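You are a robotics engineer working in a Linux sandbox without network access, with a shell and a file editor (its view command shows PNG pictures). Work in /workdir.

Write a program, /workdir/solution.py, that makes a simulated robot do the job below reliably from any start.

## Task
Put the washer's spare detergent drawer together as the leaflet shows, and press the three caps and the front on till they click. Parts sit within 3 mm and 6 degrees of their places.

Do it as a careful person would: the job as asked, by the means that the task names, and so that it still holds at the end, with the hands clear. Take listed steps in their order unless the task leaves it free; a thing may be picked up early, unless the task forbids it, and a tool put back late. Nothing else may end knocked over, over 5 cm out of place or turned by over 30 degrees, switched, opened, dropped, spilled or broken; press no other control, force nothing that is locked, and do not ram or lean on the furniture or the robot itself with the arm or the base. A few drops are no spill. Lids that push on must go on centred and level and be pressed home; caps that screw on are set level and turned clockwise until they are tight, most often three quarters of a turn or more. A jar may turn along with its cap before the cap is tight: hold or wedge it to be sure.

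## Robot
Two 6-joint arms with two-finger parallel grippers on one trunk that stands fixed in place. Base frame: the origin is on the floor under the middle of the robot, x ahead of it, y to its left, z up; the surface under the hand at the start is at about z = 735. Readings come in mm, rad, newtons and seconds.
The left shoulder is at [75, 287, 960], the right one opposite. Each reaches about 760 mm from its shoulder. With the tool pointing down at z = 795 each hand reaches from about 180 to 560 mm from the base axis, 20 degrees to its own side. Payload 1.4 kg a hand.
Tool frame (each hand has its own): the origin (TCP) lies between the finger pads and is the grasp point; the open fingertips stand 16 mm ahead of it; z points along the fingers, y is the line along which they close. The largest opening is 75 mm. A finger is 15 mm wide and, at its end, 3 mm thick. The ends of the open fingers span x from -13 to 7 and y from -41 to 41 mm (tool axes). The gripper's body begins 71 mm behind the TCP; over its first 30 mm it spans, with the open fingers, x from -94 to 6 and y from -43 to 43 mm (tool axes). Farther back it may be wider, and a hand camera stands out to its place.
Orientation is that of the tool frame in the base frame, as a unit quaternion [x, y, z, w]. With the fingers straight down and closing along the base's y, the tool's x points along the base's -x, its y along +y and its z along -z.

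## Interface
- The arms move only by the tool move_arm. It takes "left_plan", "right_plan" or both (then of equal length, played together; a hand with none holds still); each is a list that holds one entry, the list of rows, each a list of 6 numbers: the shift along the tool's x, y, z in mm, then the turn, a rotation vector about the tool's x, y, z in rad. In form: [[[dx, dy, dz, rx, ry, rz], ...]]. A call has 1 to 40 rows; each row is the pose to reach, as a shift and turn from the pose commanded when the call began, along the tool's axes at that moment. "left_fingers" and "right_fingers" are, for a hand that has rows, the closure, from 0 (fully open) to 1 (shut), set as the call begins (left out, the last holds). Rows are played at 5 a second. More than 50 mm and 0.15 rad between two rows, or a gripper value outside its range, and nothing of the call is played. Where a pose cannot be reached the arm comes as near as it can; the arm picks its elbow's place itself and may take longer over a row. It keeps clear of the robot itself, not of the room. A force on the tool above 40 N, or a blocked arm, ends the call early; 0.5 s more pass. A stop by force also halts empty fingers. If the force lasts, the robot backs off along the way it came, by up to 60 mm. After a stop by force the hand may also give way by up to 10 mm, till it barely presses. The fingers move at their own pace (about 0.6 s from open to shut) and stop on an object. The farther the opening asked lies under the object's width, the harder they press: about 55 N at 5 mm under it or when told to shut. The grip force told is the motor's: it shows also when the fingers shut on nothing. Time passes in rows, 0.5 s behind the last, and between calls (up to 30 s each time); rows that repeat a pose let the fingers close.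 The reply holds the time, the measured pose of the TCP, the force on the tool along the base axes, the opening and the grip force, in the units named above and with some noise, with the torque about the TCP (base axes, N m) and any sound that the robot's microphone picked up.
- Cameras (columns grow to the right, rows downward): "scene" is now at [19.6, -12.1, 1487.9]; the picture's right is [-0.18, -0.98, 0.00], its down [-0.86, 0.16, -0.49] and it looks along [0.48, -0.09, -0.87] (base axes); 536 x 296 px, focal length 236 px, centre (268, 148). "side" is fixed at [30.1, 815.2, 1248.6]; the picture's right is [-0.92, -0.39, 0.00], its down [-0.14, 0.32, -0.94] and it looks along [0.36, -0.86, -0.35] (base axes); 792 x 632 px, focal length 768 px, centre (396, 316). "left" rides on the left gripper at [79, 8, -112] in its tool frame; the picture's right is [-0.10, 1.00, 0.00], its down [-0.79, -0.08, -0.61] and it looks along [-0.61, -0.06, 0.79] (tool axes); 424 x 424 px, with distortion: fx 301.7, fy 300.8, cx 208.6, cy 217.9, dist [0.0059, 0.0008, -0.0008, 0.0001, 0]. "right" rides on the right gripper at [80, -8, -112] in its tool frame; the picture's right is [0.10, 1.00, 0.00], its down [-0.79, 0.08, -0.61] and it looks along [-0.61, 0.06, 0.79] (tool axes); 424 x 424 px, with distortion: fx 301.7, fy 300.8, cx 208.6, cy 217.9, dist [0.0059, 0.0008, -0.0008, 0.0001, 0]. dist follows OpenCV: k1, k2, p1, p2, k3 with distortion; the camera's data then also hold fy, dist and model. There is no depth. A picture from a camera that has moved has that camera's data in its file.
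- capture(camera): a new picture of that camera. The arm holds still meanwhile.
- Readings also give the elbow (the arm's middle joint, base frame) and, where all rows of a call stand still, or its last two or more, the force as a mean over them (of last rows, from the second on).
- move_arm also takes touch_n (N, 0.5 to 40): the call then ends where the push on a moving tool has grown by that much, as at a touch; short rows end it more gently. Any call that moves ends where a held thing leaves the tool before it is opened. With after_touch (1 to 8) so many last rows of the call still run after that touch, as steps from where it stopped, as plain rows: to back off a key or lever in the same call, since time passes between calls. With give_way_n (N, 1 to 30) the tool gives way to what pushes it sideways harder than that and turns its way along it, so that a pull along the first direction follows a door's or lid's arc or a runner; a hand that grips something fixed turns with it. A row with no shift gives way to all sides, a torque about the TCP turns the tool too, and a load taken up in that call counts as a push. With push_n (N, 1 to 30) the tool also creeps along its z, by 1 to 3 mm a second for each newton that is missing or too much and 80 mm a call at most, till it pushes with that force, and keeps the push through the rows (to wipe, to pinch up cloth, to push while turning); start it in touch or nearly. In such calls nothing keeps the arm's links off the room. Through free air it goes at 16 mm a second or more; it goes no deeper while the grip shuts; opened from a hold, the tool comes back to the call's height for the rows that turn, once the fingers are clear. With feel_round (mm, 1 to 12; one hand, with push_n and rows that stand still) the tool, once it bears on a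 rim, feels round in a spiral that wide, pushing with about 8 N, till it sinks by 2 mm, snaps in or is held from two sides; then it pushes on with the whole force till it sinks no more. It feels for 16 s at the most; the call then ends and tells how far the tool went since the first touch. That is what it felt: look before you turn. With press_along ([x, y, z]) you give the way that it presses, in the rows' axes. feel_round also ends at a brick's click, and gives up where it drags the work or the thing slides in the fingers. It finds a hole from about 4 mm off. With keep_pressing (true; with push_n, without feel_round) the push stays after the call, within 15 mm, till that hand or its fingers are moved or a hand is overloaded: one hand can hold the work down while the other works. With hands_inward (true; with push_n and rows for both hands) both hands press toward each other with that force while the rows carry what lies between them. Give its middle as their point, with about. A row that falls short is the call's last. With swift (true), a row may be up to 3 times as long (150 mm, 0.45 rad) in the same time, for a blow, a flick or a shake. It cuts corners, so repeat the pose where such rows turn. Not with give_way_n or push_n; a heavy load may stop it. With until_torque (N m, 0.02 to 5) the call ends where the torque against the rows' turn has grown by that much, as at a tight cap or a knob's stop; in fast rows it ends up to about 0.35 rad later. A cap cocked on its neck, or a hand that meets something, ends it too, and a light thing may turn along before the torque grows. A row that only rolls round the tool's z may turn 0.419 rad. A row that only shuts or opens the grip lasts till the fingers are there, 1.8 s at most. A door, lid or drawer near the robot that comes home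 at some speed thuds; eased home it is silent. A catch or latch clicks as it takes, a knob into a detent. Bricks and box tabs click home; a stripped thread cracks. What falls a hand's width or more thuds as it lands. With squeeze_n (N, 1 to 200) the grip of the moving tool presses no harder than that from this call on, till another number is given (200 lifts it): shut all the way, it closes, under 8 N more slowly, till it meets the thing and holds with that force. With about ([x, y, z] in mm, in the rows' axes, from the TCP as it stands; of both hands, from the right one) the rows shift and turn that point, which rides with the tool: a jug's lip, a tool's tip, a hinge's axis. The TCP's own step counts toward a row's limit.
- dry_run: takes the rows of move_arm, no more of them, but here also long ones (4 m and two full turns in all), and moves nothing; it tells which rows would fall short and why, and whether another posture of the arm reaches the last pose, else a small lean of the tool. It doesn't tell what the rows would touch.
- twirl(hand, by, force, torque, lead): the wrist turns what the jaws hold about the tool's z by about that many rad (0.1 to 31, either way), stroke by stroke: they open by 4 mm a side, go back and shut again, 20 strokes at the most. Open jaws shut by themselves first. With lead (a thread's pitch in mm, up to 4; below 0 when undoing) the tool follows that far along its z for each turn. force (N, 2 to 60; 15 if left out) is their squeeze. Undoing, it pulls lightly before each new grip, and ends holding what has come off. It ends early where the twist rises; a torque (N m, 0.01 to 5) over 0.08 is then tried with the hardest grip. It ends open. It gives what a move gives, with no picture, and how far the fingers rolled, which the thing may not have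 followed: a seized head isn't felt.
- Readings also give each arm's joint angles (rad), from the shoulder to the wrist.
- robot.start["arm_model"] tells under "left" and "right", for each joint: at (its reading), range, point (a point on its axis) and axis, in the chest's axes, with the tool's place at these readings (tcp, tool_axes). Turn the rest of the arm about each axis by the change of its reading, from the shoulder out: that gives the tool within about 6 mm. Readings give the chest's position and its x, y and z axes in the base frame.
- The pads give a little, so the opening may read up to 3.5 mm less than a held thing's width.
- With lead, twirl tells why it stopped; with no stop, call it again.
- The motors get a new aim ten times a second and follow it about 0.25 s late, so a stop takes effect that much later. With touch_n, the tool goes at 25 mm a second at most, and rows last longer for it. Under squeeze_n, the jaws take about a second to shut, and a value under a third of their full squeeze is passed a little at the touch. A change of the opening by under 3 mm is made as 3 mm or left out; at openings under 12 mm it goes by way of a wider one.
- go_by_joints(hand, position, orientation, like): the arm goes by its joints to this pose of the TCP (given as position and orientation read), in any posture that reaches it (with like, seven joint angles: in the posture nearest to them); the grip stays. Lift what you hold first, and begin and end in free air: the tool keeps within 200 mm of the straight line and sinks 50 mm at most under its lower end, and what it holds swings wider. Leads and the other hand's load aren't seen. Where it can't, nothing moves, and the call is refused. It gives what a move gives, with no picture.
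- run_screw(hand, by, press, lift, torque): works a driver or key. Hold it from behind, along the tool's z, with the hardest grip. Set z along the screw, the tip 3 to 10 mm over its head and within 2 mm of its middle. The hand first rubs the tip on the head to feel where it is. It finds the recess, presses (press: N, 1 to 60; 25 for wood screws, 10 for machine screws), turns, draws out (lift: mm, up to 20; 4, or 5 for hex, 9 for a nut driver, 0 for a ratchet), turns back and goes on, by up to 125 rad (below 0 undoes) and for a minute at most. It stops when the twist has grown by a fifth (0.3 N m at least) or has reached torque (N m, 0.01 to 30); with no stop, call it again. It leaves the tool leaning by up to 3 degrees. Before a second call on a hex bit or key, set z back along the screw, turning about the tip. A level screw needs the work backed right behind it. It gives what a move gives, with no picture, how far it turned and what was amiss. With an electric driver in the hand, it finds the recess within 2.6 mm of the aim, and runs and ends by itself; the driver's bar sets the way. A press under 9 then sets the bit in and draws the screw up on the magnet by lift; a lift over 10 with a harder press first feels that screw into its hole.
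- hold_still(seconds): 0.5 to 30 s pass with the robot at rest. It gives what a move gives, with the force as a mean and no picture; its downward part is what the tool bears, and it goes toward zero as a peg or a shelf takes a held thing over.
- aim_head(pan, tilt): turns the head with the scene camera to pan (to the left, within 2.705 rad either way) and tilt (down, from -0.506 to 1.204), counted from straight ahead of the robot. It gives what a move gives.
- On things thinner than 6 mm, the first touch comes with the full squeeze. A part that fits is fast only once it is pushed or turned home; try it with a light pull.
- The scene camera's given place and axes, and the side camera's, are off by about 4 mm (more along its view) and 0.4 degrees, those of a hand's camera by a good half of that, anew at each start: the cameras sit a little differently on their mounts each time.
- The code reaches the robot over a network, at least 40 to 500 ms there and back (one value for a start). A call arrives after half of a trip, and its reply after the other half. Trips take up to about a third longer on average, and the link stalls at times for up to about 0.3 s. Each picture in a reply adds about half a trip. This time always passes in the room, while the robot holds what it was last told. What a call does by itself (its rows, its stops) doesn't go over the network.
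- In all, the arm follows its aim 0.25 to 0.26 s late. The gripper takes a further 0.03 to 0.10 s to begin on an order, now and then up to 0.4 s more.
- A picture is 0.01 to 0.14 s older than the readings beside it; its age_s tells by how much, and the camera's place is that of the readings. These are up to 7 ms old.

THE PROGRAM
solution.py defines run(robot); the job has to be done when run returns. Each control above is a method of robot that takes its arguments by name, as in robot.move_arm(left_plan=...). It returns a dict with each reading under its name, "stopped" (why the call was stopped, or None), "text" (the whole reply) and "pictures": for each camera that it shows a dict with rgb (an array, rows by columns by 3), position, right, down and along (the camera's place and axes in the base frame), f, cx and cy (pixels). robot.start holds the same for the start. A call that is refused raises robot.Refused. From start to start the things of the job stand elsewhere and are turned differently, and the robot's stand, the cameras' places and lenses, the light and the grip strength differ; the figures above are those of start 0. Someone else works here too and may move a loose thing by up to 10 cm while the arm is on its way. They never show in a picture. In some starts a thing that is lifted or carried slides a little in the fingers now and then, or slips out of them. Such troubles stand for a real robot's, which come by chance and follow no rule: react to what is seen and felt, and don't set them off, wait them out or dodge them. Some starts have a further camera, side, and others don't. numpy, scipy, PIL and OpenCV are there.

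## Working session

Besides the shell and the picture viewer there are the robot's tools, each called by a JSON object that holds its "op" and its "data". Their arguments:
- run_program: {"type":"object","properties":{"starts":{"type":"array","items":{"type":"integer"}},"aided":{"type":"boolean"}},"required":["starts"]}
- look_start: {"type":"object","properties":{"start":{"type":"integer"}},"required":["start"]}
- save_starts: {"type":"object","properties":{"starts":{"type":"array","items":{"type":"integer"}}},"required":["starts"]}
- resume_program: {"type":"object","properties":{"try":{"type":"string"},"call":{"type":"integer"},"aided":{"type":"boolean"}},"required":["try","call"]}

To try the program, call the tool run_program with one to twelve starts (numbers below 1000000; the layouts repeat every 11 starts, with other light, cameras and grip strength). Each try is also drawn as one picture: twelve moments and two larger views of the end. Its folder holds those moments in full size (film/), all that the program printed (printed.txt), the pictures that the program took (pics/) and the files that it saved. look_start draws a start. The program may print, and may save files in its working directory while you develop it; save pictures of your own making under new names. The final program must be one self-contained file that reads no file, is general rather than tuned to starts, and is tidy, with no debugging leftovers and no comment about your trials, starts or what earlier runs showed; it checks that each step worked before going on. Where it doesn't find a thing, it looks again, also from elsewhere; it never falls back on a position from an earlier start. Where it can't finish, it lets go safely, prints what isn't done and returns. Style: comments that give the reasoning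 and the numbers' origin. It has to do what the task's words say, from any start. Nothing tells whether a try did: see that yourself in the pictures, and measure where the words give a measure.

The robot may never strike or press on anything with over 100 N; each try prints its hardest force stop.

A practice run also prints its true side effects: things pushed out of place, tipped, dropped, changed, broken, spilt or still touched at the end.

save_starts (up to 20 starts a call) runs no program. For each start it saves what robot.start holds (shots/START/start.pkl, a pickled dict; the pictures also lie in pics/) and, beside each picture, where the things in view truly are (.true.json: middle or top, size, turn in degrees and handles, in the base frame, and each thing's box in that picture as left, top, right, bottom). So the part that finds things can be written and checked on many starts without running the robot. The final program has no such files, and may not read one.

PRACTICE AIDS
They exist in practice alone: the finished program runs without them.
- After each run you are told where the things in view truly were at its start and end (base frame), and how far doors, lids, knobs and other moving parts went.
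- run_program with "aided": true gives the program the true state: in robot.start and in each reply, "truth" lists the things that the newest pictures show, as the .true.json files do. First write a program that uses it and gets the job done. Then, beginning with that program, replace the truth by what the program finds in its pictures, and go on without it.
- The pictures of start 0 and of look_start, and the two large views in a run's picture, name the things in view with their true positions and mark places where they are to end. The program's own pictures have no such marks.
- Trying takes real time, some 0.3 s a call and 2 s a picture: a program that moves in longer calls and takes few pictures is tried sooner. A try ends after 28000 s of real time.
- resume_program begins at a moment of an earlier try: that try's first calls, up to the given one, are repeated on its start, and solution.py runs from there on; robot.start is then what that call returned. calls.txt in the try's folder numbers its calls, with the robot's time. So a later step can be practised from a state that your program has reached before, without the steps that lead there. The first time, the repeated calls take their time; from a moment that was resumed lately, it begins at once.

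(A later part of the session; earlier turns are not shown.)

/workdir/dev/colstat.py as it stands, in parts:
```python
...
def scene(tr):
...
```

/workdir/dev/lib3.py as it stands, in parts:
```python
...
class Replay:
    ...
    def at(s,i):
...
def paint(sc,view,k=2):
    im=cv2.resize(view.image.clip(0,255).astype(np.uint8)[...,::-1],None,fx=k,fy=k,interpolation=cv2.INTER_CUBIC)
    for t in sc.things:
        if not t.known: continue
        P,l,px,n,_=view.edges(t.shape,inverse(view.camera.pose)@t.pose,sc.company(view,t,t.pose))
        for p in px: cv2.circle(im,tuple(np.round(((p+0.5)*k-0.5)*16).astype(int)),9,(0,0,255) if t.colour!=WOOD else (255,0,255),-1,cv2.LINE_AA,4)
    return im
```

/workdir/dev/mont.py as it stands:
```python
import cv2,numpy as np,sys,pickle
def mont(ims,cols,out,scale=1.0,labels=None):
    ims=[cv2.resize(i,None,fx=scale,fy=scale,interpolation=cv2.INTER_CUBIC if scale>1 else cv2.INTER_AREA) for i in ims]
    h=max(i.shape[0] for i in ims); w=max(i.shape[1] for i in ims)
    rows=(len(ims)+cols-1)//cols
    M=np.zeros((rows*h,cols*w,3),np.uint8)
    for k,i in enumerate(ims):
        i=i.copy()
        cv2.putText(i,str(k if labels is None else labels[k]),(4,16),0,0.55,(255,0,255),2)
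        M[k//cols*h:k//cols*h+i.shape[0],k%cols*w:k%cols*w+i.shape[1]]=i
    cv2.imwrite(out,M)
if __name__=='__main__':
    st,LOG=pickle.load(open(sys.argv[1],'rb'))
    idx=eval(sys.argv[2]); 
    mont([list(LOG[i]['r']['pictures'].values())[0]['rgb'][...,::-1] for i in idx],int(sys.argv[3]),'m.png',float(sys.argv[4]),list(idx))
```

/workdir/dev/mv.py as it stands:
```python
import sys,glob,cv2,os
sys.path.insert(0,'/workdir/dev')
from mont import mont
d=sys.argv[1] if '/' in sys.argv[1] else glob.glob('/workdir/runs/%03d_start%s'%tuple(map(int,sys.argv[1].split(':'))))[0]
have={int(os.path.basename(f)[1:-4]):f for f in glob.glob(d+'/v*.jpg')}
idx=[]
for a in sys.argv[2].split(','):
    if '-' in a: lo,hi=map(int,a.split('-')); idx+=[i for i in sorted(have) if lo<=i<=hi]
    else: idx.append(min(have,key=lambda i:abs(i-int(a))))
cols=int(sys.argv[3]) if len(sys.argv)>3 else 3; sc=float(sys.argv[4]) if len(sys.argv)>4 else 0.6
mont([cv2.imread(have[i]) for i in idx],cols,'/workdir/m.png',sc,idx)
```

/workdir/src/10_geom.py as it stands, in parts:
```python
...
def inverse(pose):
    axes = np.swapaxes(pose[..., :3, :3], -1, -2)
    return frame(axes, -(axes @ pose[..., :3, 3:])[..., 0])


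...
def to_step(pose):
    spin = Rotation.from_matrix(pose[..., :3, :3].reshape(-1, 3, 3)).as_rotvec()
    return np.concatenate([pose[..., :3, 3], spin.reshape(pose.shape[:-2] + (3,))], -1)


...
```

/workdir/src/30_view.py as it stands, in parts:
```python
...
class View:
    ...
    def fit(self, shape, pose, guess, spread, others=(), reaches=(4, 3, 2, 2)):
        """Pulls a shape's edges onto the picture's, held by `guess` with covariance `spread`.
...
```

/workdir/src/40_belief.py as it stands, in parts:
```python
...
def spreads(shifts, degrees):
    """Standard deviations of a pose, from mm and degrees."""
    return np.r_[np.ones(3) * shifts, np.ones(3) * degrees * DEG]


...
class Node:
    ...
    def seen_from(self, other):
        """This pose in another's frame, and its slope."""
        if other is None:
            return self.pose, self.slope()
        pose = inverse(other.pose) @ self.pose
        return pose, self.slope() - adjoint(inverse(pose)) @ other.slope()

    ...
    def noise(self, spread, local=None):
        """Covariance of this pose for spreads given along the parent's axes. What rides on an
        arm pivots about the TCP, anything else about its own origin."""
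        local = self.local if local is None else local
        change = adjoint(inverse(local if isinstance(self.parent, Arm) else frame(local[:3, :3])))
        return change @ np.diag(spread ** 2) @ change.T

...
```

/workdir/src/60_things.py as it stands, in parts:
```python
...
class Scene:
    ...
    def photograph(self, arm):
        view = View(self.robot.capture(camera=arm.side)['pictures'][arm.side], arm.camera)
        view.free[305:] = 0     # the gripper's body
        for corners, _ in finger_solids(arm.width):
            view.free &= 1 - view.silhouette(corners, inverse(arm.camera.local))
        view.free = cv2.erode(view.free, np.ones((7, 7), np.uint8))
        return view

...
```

{"op": "run_program", "data": {"starts": [31,32,33,34,35,36,37,38,39,40,41]}}

```text
start 31: the program ran to its end; ended at 1787 s after 728 calls; force stops 0; side effects: none; picture: runs/021_start31/film.png
truly, at the start (base frame, mm): detergent drawer shell middle [578.0, 38.0, 762.0], turned 5.0 degrees; divider middle [478.0, -225.0, 772.0], turned -90.0 degrees; divider middle [478.0, -285.0, 772.0], turned -90.0 degrees; green insert middle [393.0, 144.0, 763.0], turned 19.0 degrees; yellow insert middle [342.0, 412.0, 758.0], turned -122.0 degrees; blue insert middle [261.0, 156.0, 758.0], turned -48.0 degrees; green siphon cap middle [578.0, -298.0, 755.0], turned 24.0 degrees; yellow siphon cap middle [568.0, -225.0, 765.0], turned -90.0 degrees; blue siphon cap middle [591.0, 315.0, 754.0], turned 60.0 degrees; drawer front middle [543.0, -125.0, 761.0], turned -36.0 degrees; washer drawer parts board middle [543.0, 50.0, 745.0], turned -90.0 degrees
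truly, at the end (base frame, mm): detergent drawer shell middle [323.0, -41.0, 753.0], turned -91.0 degrees; divider middle [293.0, 14.0, 767.0], turned -91.0 degrees; divider middle [292.0, -72.0, 767.0], turned -91.0 degrees; green insert middle [354.0, 40.0, 762.0], turned -91.0 degrees; yellow insert middle [354.0, -36.0, 762.0], turned 89.0 degrees; blue insert middle [353.0, -111.0, 762.0], turned 89.0 degrees; green siphon cap middle [354.0, 40.0, 778.0], turned 111.0 degrees; yellow siphon cap middle [354.0, -36.0, 778.0], turned -21.0 degrees; blue siphon cap middle [353.0, -111.0, 778.0], turned 26.0 degrees; drawer front middle [321.0, -170.0, 765.0], turned -91.0 degrees
truly, parts that move: brown card box back wall turns from 90 (shut) to 0 (open) degrees: -0 at the start, -0 to -0 on the way, -0 at the end; brown card box lid turns from 90 (shut) to 0 (open) degrees: 0 at the start, 0 to 0 on the way, 0 at the end
the yellow cap won't go in
the yellow cap won't go in
The drawer is put together.

start 32: the program ran to its end; ended at 1407 s after 604 calls; force stops 0; side effects: none; picture: runs/021_start32/film.png
truly, at the start (base frame, mm): detergent drawer shell middle [588.0, 40.0, 762.0], turned 3.0 degrees; divider middle [470.0, -214.0, 772.0], turned -93.0 degrees; divider middle [466.0, -274.0, 772.0], turned -93.0 degrees; green insert middle [511.0, 259.0, 767.0], turned 2.0 degrees; yellow insert middle [552.0, 431.0, 767.0], turned 178.0 degrees; blue insert middle [668.0, 239.0, 767.0], turned -76.0 degrees; green siphon cap middle [545.0, -304.0, 755.0], turned 88.0 degrees; blue siphon cap middle [590.0, 271.0, 755.0], turned -29.0 degrees; drawer front middle [498.0, -141.0, 761.0], turned -68.0 degrees; washer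 drawer parts board middle [550.0, 57.0, 745.0], turned -93.0 degrees
truly, at the end (base frame, mm): detergent drawer shell middle [315.0, 6.0, 753.0], turned -89.0 degrees; divider middle [284.0, 60.0, 767.0], turned -89.0 degrees; divider middle [285.0, -25.0, 767.0], turned -89.0 degrees; green insert middle [345.0, 88.0, 762.0], turned -89.0 degrees; yellow insert middle [345.0, 12.0, 762.0], turned 91.0 degrees; blue insert middle [346.0, -63.0, 762.0], turned -89.0 degrees; green siphon cap middle [345.0, 88.0, 778.0], turned -77.0 degrees; yellow siphon cap middle [345.0, 12.0, 778.0], turned 132.0 degrees; blue siphon cap middle [346.0, -63.0, 778.0], turned -168.0 degrees; drawer front middle [317.0, -123.0, 765.0], turned -89.0 degrees
the right arm halted: stopped in row 5 (right hand): the held thing left the tool; the commanded pose is now the measured one
The drawer is put together.

start 33: the program ran to its end; ended at 1184 s after 504 calls; force stops 0; side effects: none; picture: runs/021_start33/film.png
truly, at the start (base frame, mm): detergent drawer shell middle [445.0, -33.0, 762.0], turned -81.0 degrees; divider middle [454.0, -320.0, 772.0], turned -81.0 degrees; divider middle [463.0, -380.0, 772.0], turned -81.0 degrees; green insert middle [433.0, 139.0, 767.0], turned -148.0 degrees; yellow insert middle [373.0, 229.0, 767.0], turned -90.0 degrees; blue insert middle [556.0, 261.0, 766.0], turned 158.0 degrees; green siphon cap middle [533.0, -504.0, 745.0], turned -20.0 degrees; yellow siphon cap middle [542.0, -306.0, 765.0], turned -81.0 degrees; blue siphon cap middle [459.0, 267.0, 765.0], turned -81.0 degrees; drawer front middle [511.0, -208.0, 761.0], turned -79.0 degrees; small orange t-shirt middle [501.0, 518.0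, 766.0], its own corners (two of the hem, then the upper outer ends) [[469.0, 507.0, 744.0], [495.0, 500.0, 736.0], [559.0, 432.0, 736.0], [474.0, 618.0, 737.0]], the middle of its top edge [545.0, 535.0, 737.0], 21% lying open; washer drawer parts board middle [476.0, -39.0, 745.0], turned -81.0 degrees; small folded t-shirt middle [308.0, 777.0, 766.0], turned -89.0 degrees; small folded t-shirt middle [307.0, 780.0, 745.0], turned -91.0 degrees
truly, at the end (base frame, mm): detergent drawer shell middle [275.0, -54.0, 753.0], turned 100.0 degrees; divider middle [315.0, -103.0, 767.0], turned -80.0 degrees; divider middle [299.0, -20.0, 767.0], turned -80.0 degrees; green insert middle [259.0, -139.0, 762.0], turned 100.0 degrees; yellow insert middle [246.0, -65.0, 762.0], turned 100.0 degrees; blue insert middle [233.0, 8.0, 762.0], turned 100.0 degrees; green siphon cap middle [259.0, -139.0, 778.0], turned 127.0 degrees; yellow siphon cap middle [246.0, -65.0, 778.0], turned 71.0 degrees; blue siphon cap middle [233.0, 8.0, 778.0], turned -143.0 degrees; drawer front middle [253.0, 72.0, 765.0], turned 100.0 degrees; small folded t-shirt middle [308.0, 777.0, 766.0], turned -89.0 degrees; small folded t-shirt middle [307.0, 780.0, 745.0], turned -91.0 degrees
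The drawer is put together.

start 34: the program ran to its end; ended at 1600 s after 681 calls; force stops 0; side effects: none; picture: runs/021_start34/film.png
truly, at the start (base frame, mm): detergent drawer shell middle [515.0, -128.0, 762.0], turned -90.0 degrees; divider middle [480.0, -413.0, 772.0], turned -90.0 degrees; divider middle [480.0, -473.0, 772.0], turned -90.0 degrees; green insert middle [371.0, -233.0, 758.0], turned 152.0 degrees; yellow insert middle [562.0, 63.0, 767.0], turned -32.0 degrees; blue insert middle [659.0, 74.0, 767.0], turned 2.0 degrees; green siphon cap middle [585.0, -564.0, 745.0], turned -2.0 degrees; yellow siphon cap middle [570.0, -413.0, 765.0], turned -90.0 degrees; blue siphon cap middle [559.0, 168.0, 755.0], turned 62.0 degrees; drawer front middle [513.0, -350.0, 761.0], turned -82.0 degrees; small orange t-shirt middle [551.0, 418.0, 766.0], its own corners (two of the hem, then the upper outer ends) [[519.0, 407.0, 744.0], [545.0, 400.0, 736.0], [609.0, 332.0, 736.0], [524.0, 518.0, 737.0]], the middle of its top edge [595.0, 435.0, 737.0], 21% lying open; small folded t-shirt middle [358.0, 677.0, 766.0], turned -89.0 degrees; small folded t-shirt middle [357.0, 680.0, 745.0], turned -91.0 degrees
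truly, at the end (base frame, mm): detergent drawer shell middle [292.0, -10.0, 753.0], turned 91.0 degrees; divider middle [323.0, -64.0, 767.0], turned -89.0 degrees; divider middle [322.0, 21.0, 767.0], turned -89.0 degrees; green insert middle [263.0, -92.0, 762.0], turned -89.0 degrees; yellow insert middle [261.0, -17.0, 762.0], turned -89.0 degrees; blue insert middle [260.0, 58.0, 762.0], turned -89.0 degrees; green siphon cap middle [263.0, -92.0, 778.0], turned -82.0 degrees; yellow siphon cap middle [261.0, -17.0, 778.0], turned -82.0 degrees; blue siphon cap middle [260.0, 58.0, 778.0], turned 74.0 degrees; drawer front middle [290.0, 119.0, 765.0], turned 91.0 degrees; small folded t-shirt middle [358.0, 677.0, 766.0], turned -89.0 degrees; small folded t-shirt middle [357.0, 680.0, 745.0], turned -91.0 degrees
the yellow cap won't go in
The drawer is put together.

start 35: the program ran to its end; ended at 1894 s after 660 calls; force stops 0; side effects: none; picture: runs/021_start35/film.png
truly, at the start (base frame, mm): detergent drawer shell middle [442.0, 236.0, 762.0], turned -12.0 degrees; divider middle [477.0, -36.0, 772.0], turned -90.0 degrees; divider middle [477.0, -96.0, 772.0], turned -90.0 degrees; green insert middle [485.0, 441.0, 767.0], turned 19.0 degrees; yellow insert middle [433.0, 593.0, 767.0], turned -122.0 degrees; blue insert middle [667.0, 374.0, 765.0], turned -19.0 degrees; green siphon cap middle [552.0, -201.0, 745.0], turned -65.0 degrees; yellow siphon cap middle [567.0, -35.0, 765.0], turned -90.0 degrees; blue siphon cap middle [568.0, 545.0, 765.0], turned -90.0 degrees; drawer front middle [514.0, 39.0, 761.0], turned -128.0 degrees
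truly, at the end (base frame, mm): detergent drawer shell middle [315.0, 13.0, 753.0], turned 86.0 degrees; divider middle [341.0, -44.0, 767.0], turned -94.0 degrees; divider middle [347.0, 41.0, 767.0], turned -94.0 degrees; green insert middle [278.0, -64.0, 762.0], turned -94.0 degrees; yellow insert middle [284.0, 10.0, 762.0], turned 86.0 degrees; blue insert middle [289.0, 85.0, 762.0], turned -94.0 degrees; green siphon cap middle [278.0, -64.0, 778.0], turned -86.0 degrees; yellow siphon cap middle [284.0, 10.0, 778.0], turned 3.0 degrees; blue siphon cap middle [289.0, 85.0, 778.0], turned 74.0 degrees; drawer front middle [325.0, 141.0, 765.0], turned 86.0 degrees
the first divider isn't home
The drawer is put together.

start 36: the program ran to its end; ended at 1191 s after 519 calls; force stops 0; side effects: none; picture: runs/021_start36/film.png
truly, at the start (base frame, mm): detergent drawer shell middle [453.0, -54.0, 762.0], turned -86.0 degrees; divider middle [437.0, -341.0, 772.0], turned -86.0 degrees; divider middle [441.0, -400.0, 772.0], turned -86.0 degrees; green insert middle [591.0, 0.0, 767.0], turned 137.0 degrees; yellow insert middle [433.0, 187.0, 767.0], turned 9.0 degrees; blue insert middle [582.0, 206.0, 767.0], turned -144.0 degrees; green siphon cap middle [541.0, -433.0, 755.0], turned -177.0 degrees; yellow siphon cap middle [527.0, -335.0, 765.0], turned -86.0 degrees; blue siphon cap middle [494.0, 244.0, 765.0], turned -86.0 degrees; drawer front middle [467.0, -263.0, 770.0], turned -86.0 degrees; washer drawer parts board middle [484.0, -62.0, 745.0], turned -86.0 degrees; small orange t-shirt middle [501.0, 518.0, 766.0], its own corners (two of the hem, then the upper outer ends) [[469.0, 507.0, 744.0], [495.0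, 500.0, 736.0], [559.0, 432.0, 736.0], [474.0, 618.0, 737.0]], the middle of its top edge [545.0, 535.0, 737.0], 21% lying open; small folded t-shirt middle [308.0, 777.0, 766.0], turned -89.0 degrees; small folded t-shirt middle [307.0, 780.0, 745.0], turned -91.0 degrees
truly, at the end (base frame, mm): detergent drawer shell middle [281.0, -51.0, 753.0], turned 97.0 degrees; divider middle [318.0, -102.0, 767.0], turned -83.0 degrees; divider middle [308.0, -18.0, 767.0], turned -83.0 degrees; green insert middle [260.0, -136.0, 762.0], turned 97.0 degrees; yellow insert middle [251.0, -61.0, 762.0], turned -83.0 degrees; blue insert middle [243.0, 13.0, 762.0], turned 98.0 degrees; green siphon cap middle [260.0, -136.0, 778.0], turned -138.0 degrees; yellow siphon cap middle [251.0, -61.0, 778.0], turned -26.0 degrees; blue siphon cap middle [243.0, 13.0, 778.0], turned -160.0 degrees; drawer front middle [266.0, 76.0, 765.0], turned 97.0 degrees; small folded t-shirt middle [308.0, 777.0, 766.0], turned -89.0 degrees; small folded t-shirt middle [307.0, 780.0, 745.0], turned -91.0 degrees
The drawer is put together.

start 37: the program ran to its end; ended at 2486 s after 771 calls; force stops 0; side effects: dd front on the floor; picture: runs/021_start37/film.png
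truly, at the start (base frame, mm): detergent drawer shell middle [456.0, -11.0, 762.0], turned -91.0 degrees; divider middle [415.0, -295.0, 772.0], turned -91.0 degrees; divider middle [414.0, -355.0, 772.0], turned -91.0 degrees; green insert middle [381.0, 210.0, 767.0], turned -14.0 degrees; yellow insert middle [454.0, 390.0, 763.0], turned -106.0 degrees; blue insert middle [600.0, -93.0, 767.0], turned 73.0 degrees; green siphon cap middle [486.0, -369.0, 755.0], turned 89.0 degrees; yellow siphon cap middle [505.0, -297.0, 765.0], turned -91.0 degrees; blue siphon cap middle [523.0, 283.0, 765.0], turned -91.0 degrees; drawer front middle [452.0, -221.0, 770.0], turned -91.0 degrees; washer drawer parts board middle [486.0, -21.0, 745.0], turned -91.0 degrees
truly, at the end (base frame, mm): detergent drawer shell middle [276.0, -23.0, 753.0], turned 94.0 degrees; divider middle [311.0, -76.0, 767.0], turned -86.0 degrees; divider middle [304.0, 9.0, 767.0], turned -86.0 degrees; green insert middle [251.0, -106.0, 762.0], turned -86.0 degrees; yellow insert middle [245.0, -30.0, 762.0], turned 94.0 degrees; blue insert middle [241.0, 44.0, 762.0], turned -86.0 degrees; green siphon cap middle [251.0, -106.0, 778.0], turned -51.0 degrees; yellow siphon cap middle [245.0, -30.0, 778.0], turned 66.0 degrees; blue siphon cap middle [241.0, 44.0, 778.0], turned 80.0 degrees; drawer front middle [62.0, 543.0, 17.0], turned 142.0 degrees; small folded t-shirt middle [308.0, 827.0, 766.0], turned -89.0 degrees; small folded t-shirt middle [307.0, 830.0, 745.0], turned -91.0 degrees
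the front won't go in
the front isn't home
the left arm halted: stopped in row 3 (left hand): the held thing left the tool; the commanded pose is now the measured one
Not done: front

start 38: the program ran to its end; ended at 1344 s after 562 calls; force stops 0; side effects: none; picture: runs/021_start38/film.png
truly, at the start (base frame, mm): detergent drawer shell middle [434.0, 243.0, 762.0], turned -37.0 degrees; divider middle [478.0, -25.0, 772.0], turned -90.0 degrees; divider middle [478.0, -85.0, 772.0], turned -90.0 degrees; green insert middle [671.0, 260.0, 765.0], turned -74.0 degrees; yellow insert middle [398.0, 622.0, 763.0], turned -59.0 degrees; blue insert middle [524.0, 441.0, 767.0], turned 125.0 degrees; green siphon cap middle [568.0, -85.0, 765.0], turned -90.0 degrees; yellow siphon cap middle [568.0, -25.0, 765.0], turned -90.0 degrees; blue siphon cap middle [572.0, 533.0, 755.0], turned -170.0 degrees; drawer front middle [509.0, 53.0, 761.0], turned -94.0 degrees; washer drawer parts board middle [543.0, 250.0, 745.0], turned -90.0 degrees
truly, at the end (base frame, mm): detergent drawer shell middle [317.0, 9.0, 753.0], turned 99.0 degrees; divider middle [355.0, -40.0, 767.0], turned -80.0 degrees; divider middle [342.0, 43.0, 767.0], turned -81.0 degrees; green insert middle [299.0, -75.0, 762.0], turned -81.0 degrees; yellow insert middle [288.0, -1.0, 762.0], turned 99.0 degrees; blue insert middle [276.0, 73.0, 762.0], turned -81.0 degrees; green siphon cap middle [299.0, -75.0, 778.0], turned -69.0 degrees; yellow siphon cap middle [288.0, -1.0, 778.0], turned -2.0 degrees; blue siphon cap middle [276.0, 73.0, 778.0], turned 23.0 degrees; drawer front middle [296.0, 136.0, 765.0], turned 99.0 degrees
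the left arm halted: stopped in row 31 (left hand): the held thing left the tool; the commanded pose is now the measured one
The drawer is put together.

start 39: the program ran to its end; ended at 1261 s after 548 calls; force stops 0; side effects: none; picture: runs/021_start39/film.png
truly, at the start (base frame, mm): detergent drawer shell middle [548.0, 6.0, 762.0], turned 79.0 degrees; divider middle [445.0, -269.0, 772.0], turned -88.0 degrees; divider middle [446.0, -329.0, 772.0], turned -88.0 degrees; green insert middle [627.0, 241.0, 765.0], turned -9.0 degrees; yellow insert middle [542.0, 359.0, 767.0], turned -56.0 degrees; blue insert middle [260.0, 265.0, 758.0], turned 69.0 degrees; green siphon cap middle [536.0, -326.0, 765.0], turned -88.0 degrees; yellow siphon cap middle [518.0, -235.0, 755.0], turned 24.0 degrees; blue siphon cap middle [512.0, 234.0, 755.0], turned -71.0 degrees; drawer front middle [478.0, -193.0, 770.0], turned -88.0 degrees; small orange t-shirt middle [501.0, 568.0, 766.0], its own corners (two of the hem, then the upper outer ends) [[469.0, 557.0, 744.0], [495.0, 550.0, 736.0], [559.0, 482.0, 736.0], [474.0, 668.0, 737.0]], the middle of its top edge [545.0, 585.0, 737.0], 21% lying open
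truly, at the end (base frame, mm): detergent drawer shell middle [273.0, -3.0, 753.0], turned 91.0 degrees; divider middle [304.0, -57.0, 767.0], turned -89.0 degrees; divider middle [302.0, 28.0, 767.0], turned -89.0 degrees; green insert middle [243.0, -84.0, 762.0], turned 91.0 degrees; yellow insert middle [242.0, -9.0, 762.0], turned -89.0 degrees; blue insert middle [240.0, 65.0, 762.0], turned -89.0 degrees; green siphon cap middle [243.0, -84.0, 778.0], turned -37.0 degrees; yellow siphon cap middle [242.0, -9.0, 778.0], turned 109.0 degrees; blue siphon cap middle [240.0, 65.0, 778.0], turned 114.0 degrees; drawer front middle [270.0, 126.0, 765.0], turned 92.0 degrees; small folded t-shirt middle [308.0, 827.0, 766.0], turned -89.0 degrees; small folded t-shirt middle [307.0, 830.0, 745.0], turned -91.0 degrees
The drawer is put together.

start 40: the program ran to its end; ended at 1473 s after 598 calls; force stops 0; side effects: none; picture: runs/021_start40/film.png
truly, at the start (base frame, mm): detergent drawer shell middle [504.0, 154.0, 762.0], turned -9.0 degrees; divider middle [498.0, -124.0, 772.0], turned -87.0 degrees; divider middle [501.0, -184.0, 772.0], turned -87.0 degrees; green insert middle [636.0, 313.0, 767.0], turned 71.0 degrees; yellow insert middle [461.0, 503.0, 767.0], turned -175.0 degrees; blue insert middle [640.0, 470.0, 767.0], turned 92.0 degrees; green siphon cap middle [590.0, -288.0, 745.0], turned -85.0 degrees; yellow siphon cap middle [588.0, -120.0, 765.0], turned -87.0 degrees; blue siphon cap middle [553.0, 379.0, 755.0], turned 132.0 degrees; drawer front middle [530.0, -47.0, 770.0], turned -87.0 degrees
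truly, at the end (base frame, mm): detergent drawer shell middle [316.0, 2.0, 753.0], turned -90.0 degrees; divider middle [285.0, 57.0, 767.0], turned -90.0 degrees; divider middle [286.0, -28.0, 767.0], turned -90.0 degrees; green insert middle [347.0, 84.0, 762.0], turned 90.0 degrees; yellow insert middle [347.0, 9.0, 762.0], turned 90.0 degrees; blue insert middle [347.0, -66.0, 762.0], turned 90.0 degrees; green siphon cap middle [347.0, 84.0, 778.0], turned 126.0 degrees; yellow siphon cap middle [347.0, 9.0, 778.0], turned -172.0 degrees; blue siphon cap middle [347.0, -66.0, 778.0], turned 134.0 degrees; drawer front middle [317.0, -126.0, 765.0], turned -90.0 degrees
The drawer is put together.

start 41: the program ran to its end; ended at 1926 s after 707 calls; force stops 0; side effects: none; picture: runs/021_start41/film.png
truly, at the start (base frame, mm): detergent drawer shell middle [588.0, 43.0, 762.0], turned 74.0 degrees; divider middle [487.0, -229.0, 772.0], turned -92.0 degrees; divider middle [485.0, -289.0, 772.0], turned -92.0 degrees; green insert middle [370.0, 200.0, 758.0], turned -175.0 degrees; yellow insert middle [324.0, 374.0, 758.0], turned -162.0 degrees; blue insert middle [521.0, 442.0, 764.0], turned -82.0 degrees; green siphon cap middle [573.0, -359.0, 745.0], turned -168.0 degrees; yellow siphon cap middle [577.0, -231.0, 765.0], turned -92.0 degrees; blue siphon cap middle [596.0, 293.0, 755.0], turned 90.0 degrees; drawer front middle [524.0, -155.0, 770.0], turned -92.0 degrees; washer drawer parts board middle [560.0, 44.0, 745.0], turned -92.0 degrees
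truly, at the end (base frame, mm): detergent drawer shell middle [303.0, -5.0, 753.0], turned 81.0 degrees; divider middle [324.0, -64.0, 767.0], turned -99.0 degrees; divider middle [337.0, 20.0, 767.0], turned -99.0 degrees; green insert middle [260.0, -80.0, 762.0], turned 81.0 degrees; yellow insert middle [272.0, -6.0, 762.0], turned 81.0 degrees; blue insert middle [284.0, 69.0, 762.0], turned -99.0 degrees; green siphon cap middle [260.0, -80.0, 778.0], turned 83.0 degrees; yellow siphon cap middle [272.0, -6.0, 778.0], turned 31.0 degrees; blue siphon cap middle [284.0, 69.0, 778.0], turned 35.0 degrees; drawer front middle [323.0, 122.0, 765.0], turned 81.0 degrees
the green cap won't go in
the green cap won't go in
The drawer is put together.
```

```bash
cd /workdir; cp -r src src_021; tail -qn1 runs/021_*/log.txt; awk '/PART front/{f=1} f' runs/021_start37/log.txt | grep -v -E "lower|settle|approach|follow (green|yellow|blue)|   press" | cut -c1-140 | head -130
```

```text
728 1787 END cpu 220 real 2569
604 1407 END cpu 156 real 1922
504 1184 END cpu 138 real 1678
681 1600 END cpu 189 real 2293
660 1894 END cpu 281 real 2507
519 1191 END cpu 145 real 1683
771 2486 END cpu 681 real 3451
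562 1344 END cpu 153 real 1857
548 1261 END cpu 149 real 1769
598 1472 END cpu 167 real 2019
707 1926 END cpu 293 real 2896
538 1292 PART front
540 1301       hunt front 0.7 True
540 1301       follow front 0.76 jump 3.5 3.4
540 1301       twins [0.76 0.55 0.34 0.56]
540 1301   hop front right 13.4 26.6 54.0 lean 3 last False [ 496. -101.  744.]
542 1306       follow front 0.71 jump 1.6 0.9
542 1306       twins [0.72 0.46 0.41 0.5 ]
544 1310       follow front 0.67 jump 1.4 0.4
544 1310       twins [0.68 0.38 0.4  0.47]
546 1316    gripped 26.7 26.6 [ 0.3 -0.2 -0.1  0.  -0.   0. ]
548 1319       follow front 0.49 jump 2.0 0.5
550 1325       follow front 0.58 jump 1.9 1.2
552 1328       follow front 0.58 jump 1.5 0.1
554 1334    set down [-0.9 -0.9  0.3  0.1 -0.  -0.2]
557 1339       follow front 0.59 jump 2.5 2.2
557 1339       twins [0.61 0.47 0.36 0.41]
557 1339   hop front right 2.6 26.6 54.0 lean 0 last True [267. 107. 738.]
559 1347       follow front 0.70 jump 2.1 1.0
559 1347       twins [0.71 0.54 0.29 0.48]
561 1351       follow front 0.62 jump 2.0 0.2
561 1351       twins [0.63 0.46 0.28 0.42]
564 1359    gripped 26.7 26.6 [ 1.7 -1.6  0.1  0.2 -0.  -0.2]
566 1362       follow front 0.56 jump 6.2 1.0
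568 1368       follow shell 0.46 jump 6.6 1.7
568 1368       follow front 0.58 jump 6.6 0.7
570 1372       follow shell 0.40 jump 3.1 0.3
570 1372       follow front 0.60 jump 5.5 0.2
570 1372    miss [ 3.18 -2.14  0.87] [-5. -0. -0.]
573 1380       follow shell 0.47 jump 1.3 0.1
573 1380       follow front 0.61 jump 4.8 0.2
573 1380    miss [2.46 1.29 2.05] [-5. -0. -0.]
576 1389       follow shell 0.49 jump 1.6 0.2
576 1389       follow front 0.58 jump 4.4 0.2
576 1389    miss [ 0.71 -0.24 -1.26] [-5. -0. -0.]
577 1392    dipped [ 2.6  1.5 14.7  0.3  0.3  0.2]
578 1396    hooked [ 1.7  1.2 12.1 -0.6 -1.4  0.4]
579 1399    went [ 1.8  1.5 26.8 -0.1 -0.7  0. ]
580 1407    wiggled [ 0.3 -2.4 14.7  0.6 -0.1 -0. ]
581 1410    went [ 2.2 -1.1 27.8 -0.1 -0.7 -0.2]
584 1414       follow shell 0.51 jump 0.4 0.1
584 1414       follow front 0.50 jump 8.1 3.4
587 1422       follow shell 0.45 jump 1.1 0.1
587 1422       follow front 0.52 jump 5.3 0.5
587 1422    miss [ 0.67 -2.02 -1.33] [-5. -0. -0.]
590 1431       follow shell 0.49 jump 0.3 0.1
590 1431       follow front 0.54 jump 4.4 0.3
590 1431    miss [ 0.31  1.18 -1.62] [-5. -0. -0.]
591 1435    dipped [ 4.5 -1.2 12.7 -0.  -0.3  0. ]
592 1438    hooked [ 2.8 -2.5 11.  -1.  -1.6  0.2]
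593 1441    went [ 3.5 -1.6 25.6 -0.5 -1.  -0. ]
594 1449    wiggled [-0.4 -3.  12.6  0.4 -0.1  0.1]
595 1452    went [ 2.1 -2.8 26.  -0.4 -0.8 -0.2]
598 1456       follow shell 0.46 jump 1.7 0.0
598 1456       follow front 0.53 jump 5.7 1.0
601 1465       follow shell 0.41 jump 2.4 0.2
601 1465       follow front 0.52 jump 4.7 0.3
601 1465    miss [ 0.18 -4.35 -2.5 ] [-5. -0. -0.]
604 1473       follow shell 0.42 jump 0.6 0.1
604 1473       follow front 0.48 jump 4.2 0.4
604 1473    miss [-0.36 -1.18 -0.76] [-5. -0. -0.]
605 1477    dipped [ 2.8 -0.8 10.6  0.2  0.3 -0.1]
606 1481    hooked [ 1.5 -2.1  9.6 -1.  -1.2  0.5]
607 1483    went [ 2.4 -2.3 23.7 -0.5 -0.6 -0.1]
608 1492    wiggled [-0.8 -3.  11.5  0.3  0.1  0. ]
609 1494    went [ 0.5 -1.6 24.6 -0.3 -0.4 -0.3]
612 1498       follow shell 0.44 jump 0.9 0.2
612 1498       follow front 0.55 jump 3.4 0.5
614 1504       follow shell 0.49 jump 1.0 0.1
614 1504       follow front 0.54 jump 2.8 0.6
614 1504    miss [ 0.34 -1.06  0.72] [-5. -0. -0.]
615 1508    dipped [ 1.8 -0.6 10.  -0.2  0.5 -0.2]
616 1511    hooked [ 1.8 -1.2  8.9 -0.8 -1.1  0.3]
617 1514    went [ 1.4 -0.4 22.5 -0.3 -0.6 -0.2]
618 1522    wiggled [-1.9 -2.6 10.3  0.4  0.2  0.2]
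619 1524    went [ 0.3 -0.7 23.5 -0.2 -0.4 -0.2]
622 1528       follow shell 0.45 jump 0.8 0.1
622 1528       follow front 0.48 jump 2.6 1.0
625 1537       follow shell 0.49 jump 0.7 0.2
625 1537       follow front 0.46 jump 0.9 1.1
625 1537    miss [-0.9  -0.5   0.84] [-5. -0. -0.]
626 1540    dipped [1.3 1.7 9.8 1.  0.5 0. ]
627 1544    hooked [ 0.1 -0.7  8.9 -0.5 -1.1  0.2]
628 1546    went [ 1.3  0.9 22.8 -0.2 -0.7 -0.1]
629 1555    wiggled [-1.4 -2.4 10.1  0.3  0.2  0.2]
630 1557    went [ 0.6 -0.9 23.5 -0.1 -0.2 -0.2]
633 1562       follow shell 0.47 jump 1.5 0.1
633 1562       follow front 0.41 jump 1.4 1.4
635 1567       follow shell 0.46 jump 1.1 0.1
635 1567       follow front 0.43 jump 0.6 0.8
635 1567    miss [ 0.43 -1.25 -0.11] [-5. -0. -0.]
636 1570    dipped [ 1.3  0.1  8.7 -0.   1.  -0. ]
637 1574    hooked [ 0.1 -1.4  7.9 -0.8 -0.9  0.3]
638 1576    went [ 1.6 -1.1 22.6 -0.5 -0.5  0. ]
639 1584    wiggled [-2.1 -3.3  8.9  0.3  0.2  0.1]
640 1587    went [ 0.6 -1.8 22.4 -0.3 -0.4 -0.1]
641 1590 TROUBLE the front won't go in
643 1593       follow front 0.45 jump 0.6 1.3
646 1602       follow shell 0.69 jump 0.8 0.0
646 1602 PART front
648 1610       follow shell 0.45 jump 2.8 0.6
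648 1610       follow front 0.44 jump 0.5 0.9
651 1619       follow shell 0.37 jump 3.2 0.5
651 1619       ASTRAY
651 1619       follow shell 0.44 jump 3.4 0.8
651 1619       follow front 0.46 jump 0.5 0.7
651 1619    miss [ 2.8  -1.76 -2.34] [-5. -0. -0.]
654 1627       follow shell 0.46 jump 0.6 0.2
654 1627       follow front 0.45 jump 0.6 0.4
654 1627    miss [ 0.5  -0.78 -0.93] [-5. -0. -0.]
655 1631    dipped [ 2.7 -0.3 10.4 -0.2  0.3 -0.1]
656 1635    hooked [ 1.7 -1.4  9.4 -0.8 -1.2  0.2]
657 1638    went [ 2.3 -1.5 23.9 -0.4 -0.8 -0.1]
658 1646    wiggled [ 0.6 -5.   7.4  0.2 -0.5  0.2]
663 1658    went [ 2.9 -1.  -2.7 -0.1 -0.7 -0.1]
666 1663       follow shell 0.45 jump 5.0 1.0
666 1663       follow front 0.26 jump 2.1 0.5
669 1676       follow shell 0.63 jump 3.4 1.0
669 1676       hunt front 0.41 True
669 1676       rummage front [0.55 0.55 0.48 0.48 0.44 0.55 0.22 0.13 0.13 0.13 0.1  0.09 0.02 0.34 0.22 0.22 0.22 0.22 0.21]
669 1676       follow front 0.74 jump 0.6 0.4
669 1676       twins [0.74 0.52 0.53 0.5 ]
669 1676    rests [ 4.16 12.93  2.13  5.14  4.98 -0.19] True
671 1700       follow shell 0.62 jump 2.0 0.2
671 1700       hunt front 0.44 True
671 1700       rummage front [0.45 0.37 0.33 0.35 0.36 0.47 0.29 0.15 0.11 0.15 0.13 0.16 0.1  0.37 0.45 0.21 0.2  0.2  0.2 ]
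671 1700       follow front 0.63 jump 1.0 1.5
671 1700       twins [0.63 0.52 0.37 0.52]
671 1700 TROUBLE the front isn't home
674 1729       follow shell 0.66 jump 3.9 0.1
674 1729       follow front 0.72 jump 6.3 0.1
```

```bash
cd /workdir && python3 dev/mv.py 21:37 544,548,561,566,568,570,576,584,635,654,666,669 4 0.5; awk '$1>=674' runs/021_start37/log.txt | grep -v -E "lower|settle|approach|follow (green|yellow|blue)|   press" | cut -c1-140 | head -42
```

```text
674 1729       follow shell 0.66 jump 3.9 0.1
674 1729       follow front 0.72 jump 6.3 0.1
674 1729 PART front
674 1729   hop front left 1.9 26.6 54.0 lean 1 last True [268. 104. 739.]
676 1736       follow front 0.62 jump 7.3 1.8
676 1736       twins [0.66 0.51 0.37 0.51]
678 1740       follow front 0.63 jump 4.7 0.2
678 1740       twins [0.64 0.55 0.42 0.47]
680 1745       TEXT stopped in row 3 (left hand): the held thing left the tool; the commanded pose is now the measured one
681 1746 TROUBLE the left arm halted: stopped in row 3 (left hand): the held thing left the tool; the commanded pose is now the measured one
684 1753       follow shell 0.68 jump 3.4 0.1
684 1753       follow front 0.03 jump 95.5 0.0
684 1753       hunt front 0.36 True
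684 1753       follow front 0.40 jump 9.7 4.3
684 1753 PART front
686 1767       follow shell 0.52 jump 2.2 0.5
686 1767       hunt front 0.2 False
686 1767       rummage front [0.11 0.12 0.09 0.08 0.1  0.12 0.09 0.1  0.09 0.04 0.02 0.02 0.02 0.01]
688 1791       follow shell 0.53 jump 0.3 0.1
688 1791       hunt front 0.2 False
688 1791       rummage front [0.11 0.11 0.1  0.07 0.1  0.11 0.06 0.05 0.05 0.04 0.05 0.03 0.03 0.07]
690 1818       follow shell 0.53 jump 2.2 0.9
690 1818       hunt front 0.2 False
690 1818       rummage front [0.11 0.1  0.09 0.09 0.1  0.1  0.1  0.12 0.06 0.05 0.06 0.05 0.02 0.08]
692 1854       TEXT heard: thud
693 1854       follow shell 0.66 jump 7.1 1.1
693 1854       hunt front 0.2 False
693 1854       rummage front [0.16 0.16 0.16 0.14 0.15 0.15 0.13 0.14 0.08 0.06 0.08 0.07 0.02 0.06]
696 1885       follow shell 0.69 jump 2.2 0.1
696 1885       hunt front 0.37 True
696 1885       follow front 0.42 jump 12.5 3.9
698 1897       follow shell 0.51 jump 1.9 0.5
698 1897       hunt front 0.2 False
698 1897       rummage front [0.12 0.11 0.12 0.11 0.1  0.12 0.1  0.09 0.06 0.02 0.01 0.01 0.   0.07]
700 1922       follow shell 0.54 jump 0.7 0.4
700 1922       hunt front 0.2 False
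700 1922       rummage front [0.12 0.07 0.09 0.08 0.09 0.12 0.1  0.08 0.07 0.04 0.03 0.04 0.03 0.08]
703 1959       follow shell 0.64 jump 0.9 0.2
703 1959       hunt front 0.2 False
703 1959       rummage front [0.14 0.1  0.1  0.11 0.09 0.17 0.14 0.07 0.06 0.06 0.07 0.05 0.05 0.07]
706 1991       follow shell 0.75 jump 2.8 0.2
706 1991       hunt front 0.2 False
```

View /workdir/m.png

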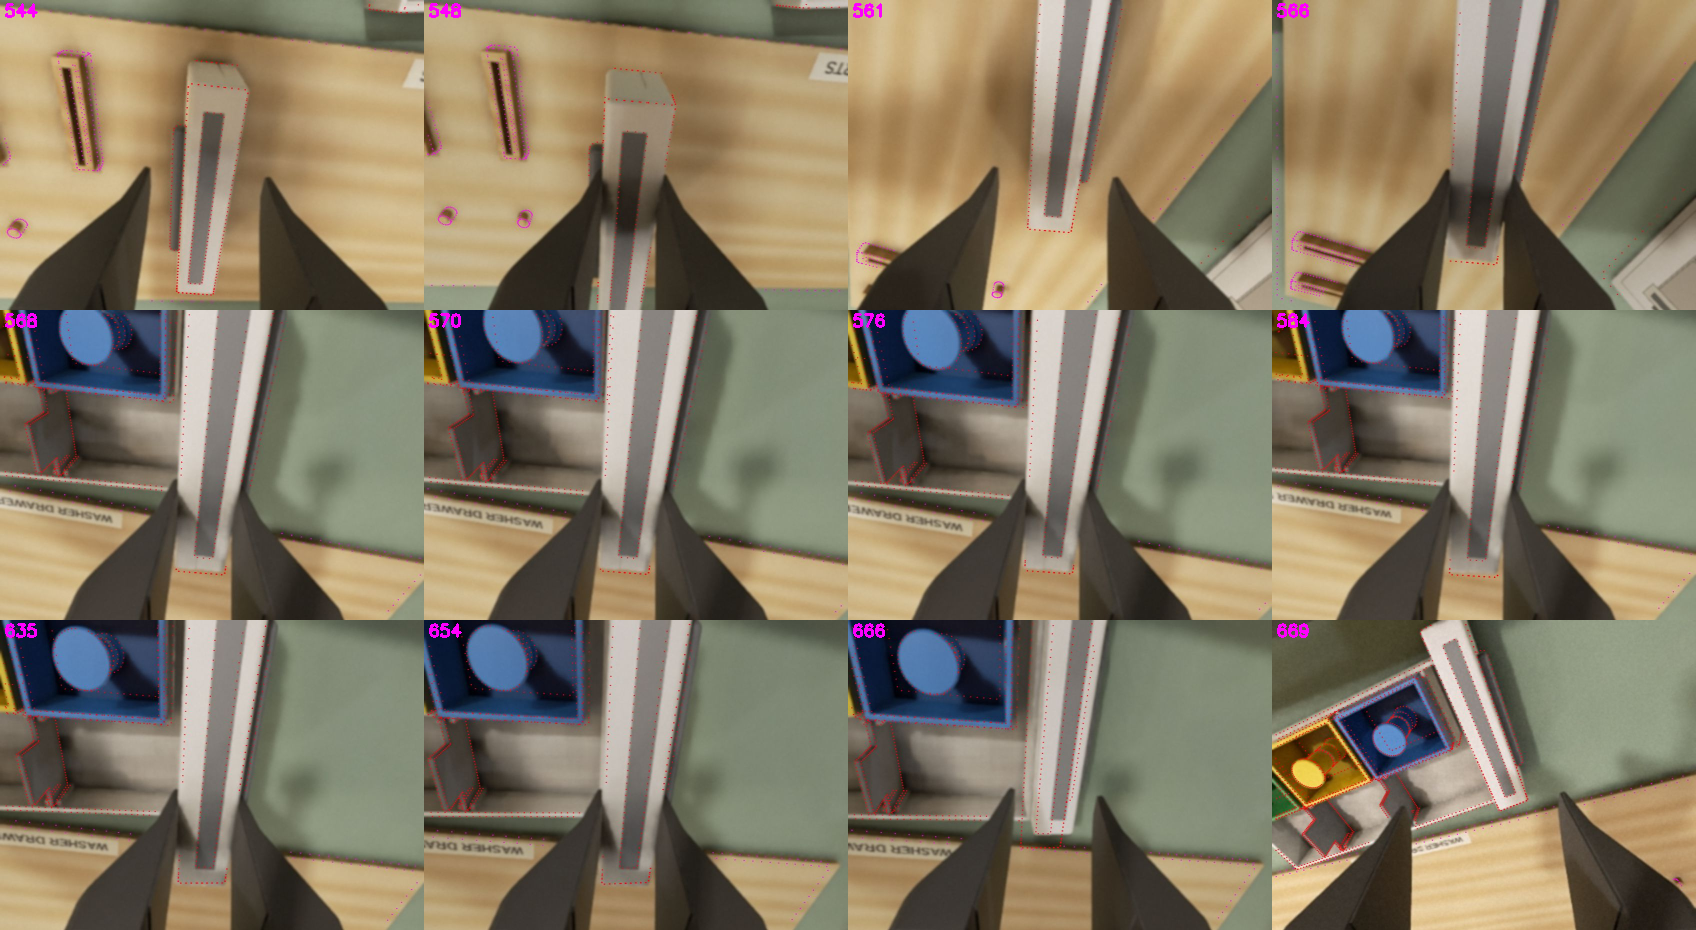

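```bash
cd /workdir/dev && export OMP_NUM_THREADS=1 && cat > t33.py <<'EOF'
from lib3 import *
rp=Replay('21:37'); ims=[]
arm,_=rp.at(566); L0=rp.scene.front.local.copy(); print(to_step(L0)/spreads(1,1))
for i in (566,568,570,573,576,584,635):
    arm,_=rp.at(i); sc=rp.scene; f=sc.front; print(i,'drift',(to_step(f.local@inverse(L0))/spreads(1,1)),end=' ')
    f.local=L0.copy(); v=sc.photograph(arm); g=f.seen_from(arm.camera)[0]
    if i in(566,570): ims.append(paint(sc,v,4)[:1150,550:1200])
    for sp in (spreads((1.2,.3,1.2),(.5,2,.5)),spreads((8,.3,8),(.5,5,.5))):
        p,share,info=v.fit(f.shape,g,g,f.noise(sp),())
        print('|',(to_step(arm.camera.local@p@inverse(L0))/spreads(1,1))[[0,2,4]],round(share,2),round(v.swell,2),end=' ')
    print()
    if i==570: f.local=arm.camera.local@p; ims.append(paint(sc,v,4)[:1150,550:1200])
mont(ims,3,'../m.png',0.8)
EOF
python3 t33.py; for s in 31 32 33 34 35 36 38 39 40 41; do echo -n "$s: "; awk '/PART front/{f=1} f' ../runs/021_start$s/log.txt | awk '/gripped/{s=""} /follow front/{s=s" "$8} /went/{s=s" W"$0} END{print s}' | sed 's/ \+/ /g' | cut -c1-200; done
```

```text
[  28.31    0.     58.58 -127.26 -127.26    0.04]
566 drift [-0.  0.  0.  0.  0.  0.] | [-0.8   0.52  1.8 ] 0.63 0.06 | [-3.61  4.06  1.3 ] 0.65 0.5 
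568 drift [-1.27  0.46  0.86 -0.76 -0.61  0.09] | [-0.95  2.66 -0.54] 0.63 0.38 | [-2.49  2.65  1.31] 0.58 0.38 
570 drift [-2.03  0.58  1.98 -0.6  -1.19  0.08] | [-0.75  2.29 -0.33] 0.63 0.29 | [-1.29  3.9  -1.22] 0.67 0.64 
573 drift [-2.59  0.67  2.82 -0.38 -1.26  0.09] | [-0.38  2.3  -0.76] 0.63 0.37 | [-0.78  3.64 -1.56] 0.65 0.62 
576 drift [-3.01  0.73  3.46 -0.19 -1.25  0.06] | [ 0.53  2.65 -2.11] 0.62 0.52 | [-2.16  5.07 -1.52] 0.64 0.83 
584 drift [-3.47  0.79  3.93 -0.01 -1.2   0.  ] | [-0.48  3.54 -4.93] 0.56 0.4 | [-4.21  7.24 -4.43] 0.61 0.93 
635 drift [-5.97  1.62  7.9   4.67 -3.74 -0.46] | [ 1.72 -4.55 -0.55] 0.58 -0.05 | [ 11.89 -10.47  -5.75] 0.66 -0.7 
31:  0.7 1.1 0.7 0.1 W707 1747 went [-0.5 -0.6 -2.6 -0.1 0.1 0. ] 0.9 0.3 0.1 1.2
32:  0.9 0.7 0.4 W584 1368 went [ 0.9 0.7 -0.8 0. -0.2 -0.4] 0.8 0.2 0.2 0.9
33:  0.8 1.8 0.8 W484 1142 went [-1.9 -1.2 0.8 -0.2 0.4 0.2] 1.7 0.8 0.1 0.8
34:  1.1 0.5 0.2 0.1 W657 1540 went [ 2.8 -0.2 30. -0.4 -0.8 0.1] W662 1557 went [-1. 0.9 1.8 0.4 0.1 -0.1] 1.6 0.6 0.3 1.0
35:  1.9 0.5 0.3 0.4 W642 1852 went [-1.6 -0.8 2.5 -0.3 0.4 0.3] 1.0 0.9 0.2 1.0
36:  1.9 1.2 0.4 W501 1154 went [ 1.4 -0.6 -0.1 -0.1 -0.2 -0.1] 1.5 0.4 0.1 0.5
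38:  1.7 0.3 2.0 0.0 W543 1304 went [-1.3 1.5 3.8 0.2 0.1 0.2] 0.8 1.7 0.9 2.2
39:  0.5 0.9 0.5 0.2 W529 1214 went [-0.2 -0. 0.1 -0.2 0.1 0. ] 1.0 0.7 0.1 1.1
40:  0.9 2.1 0.1 0.1 W581 1436 went [ 1.1 1.8 2.4 0.4 -0.3 -0.1] 1.1 0.2 0.1 1.1
41:  0.7 0.7 0.6 W688 1883 went [-1.5 0.7 2.4 0.3 0.3 -0. ] 1.0 0.2 0.3 0.8
```

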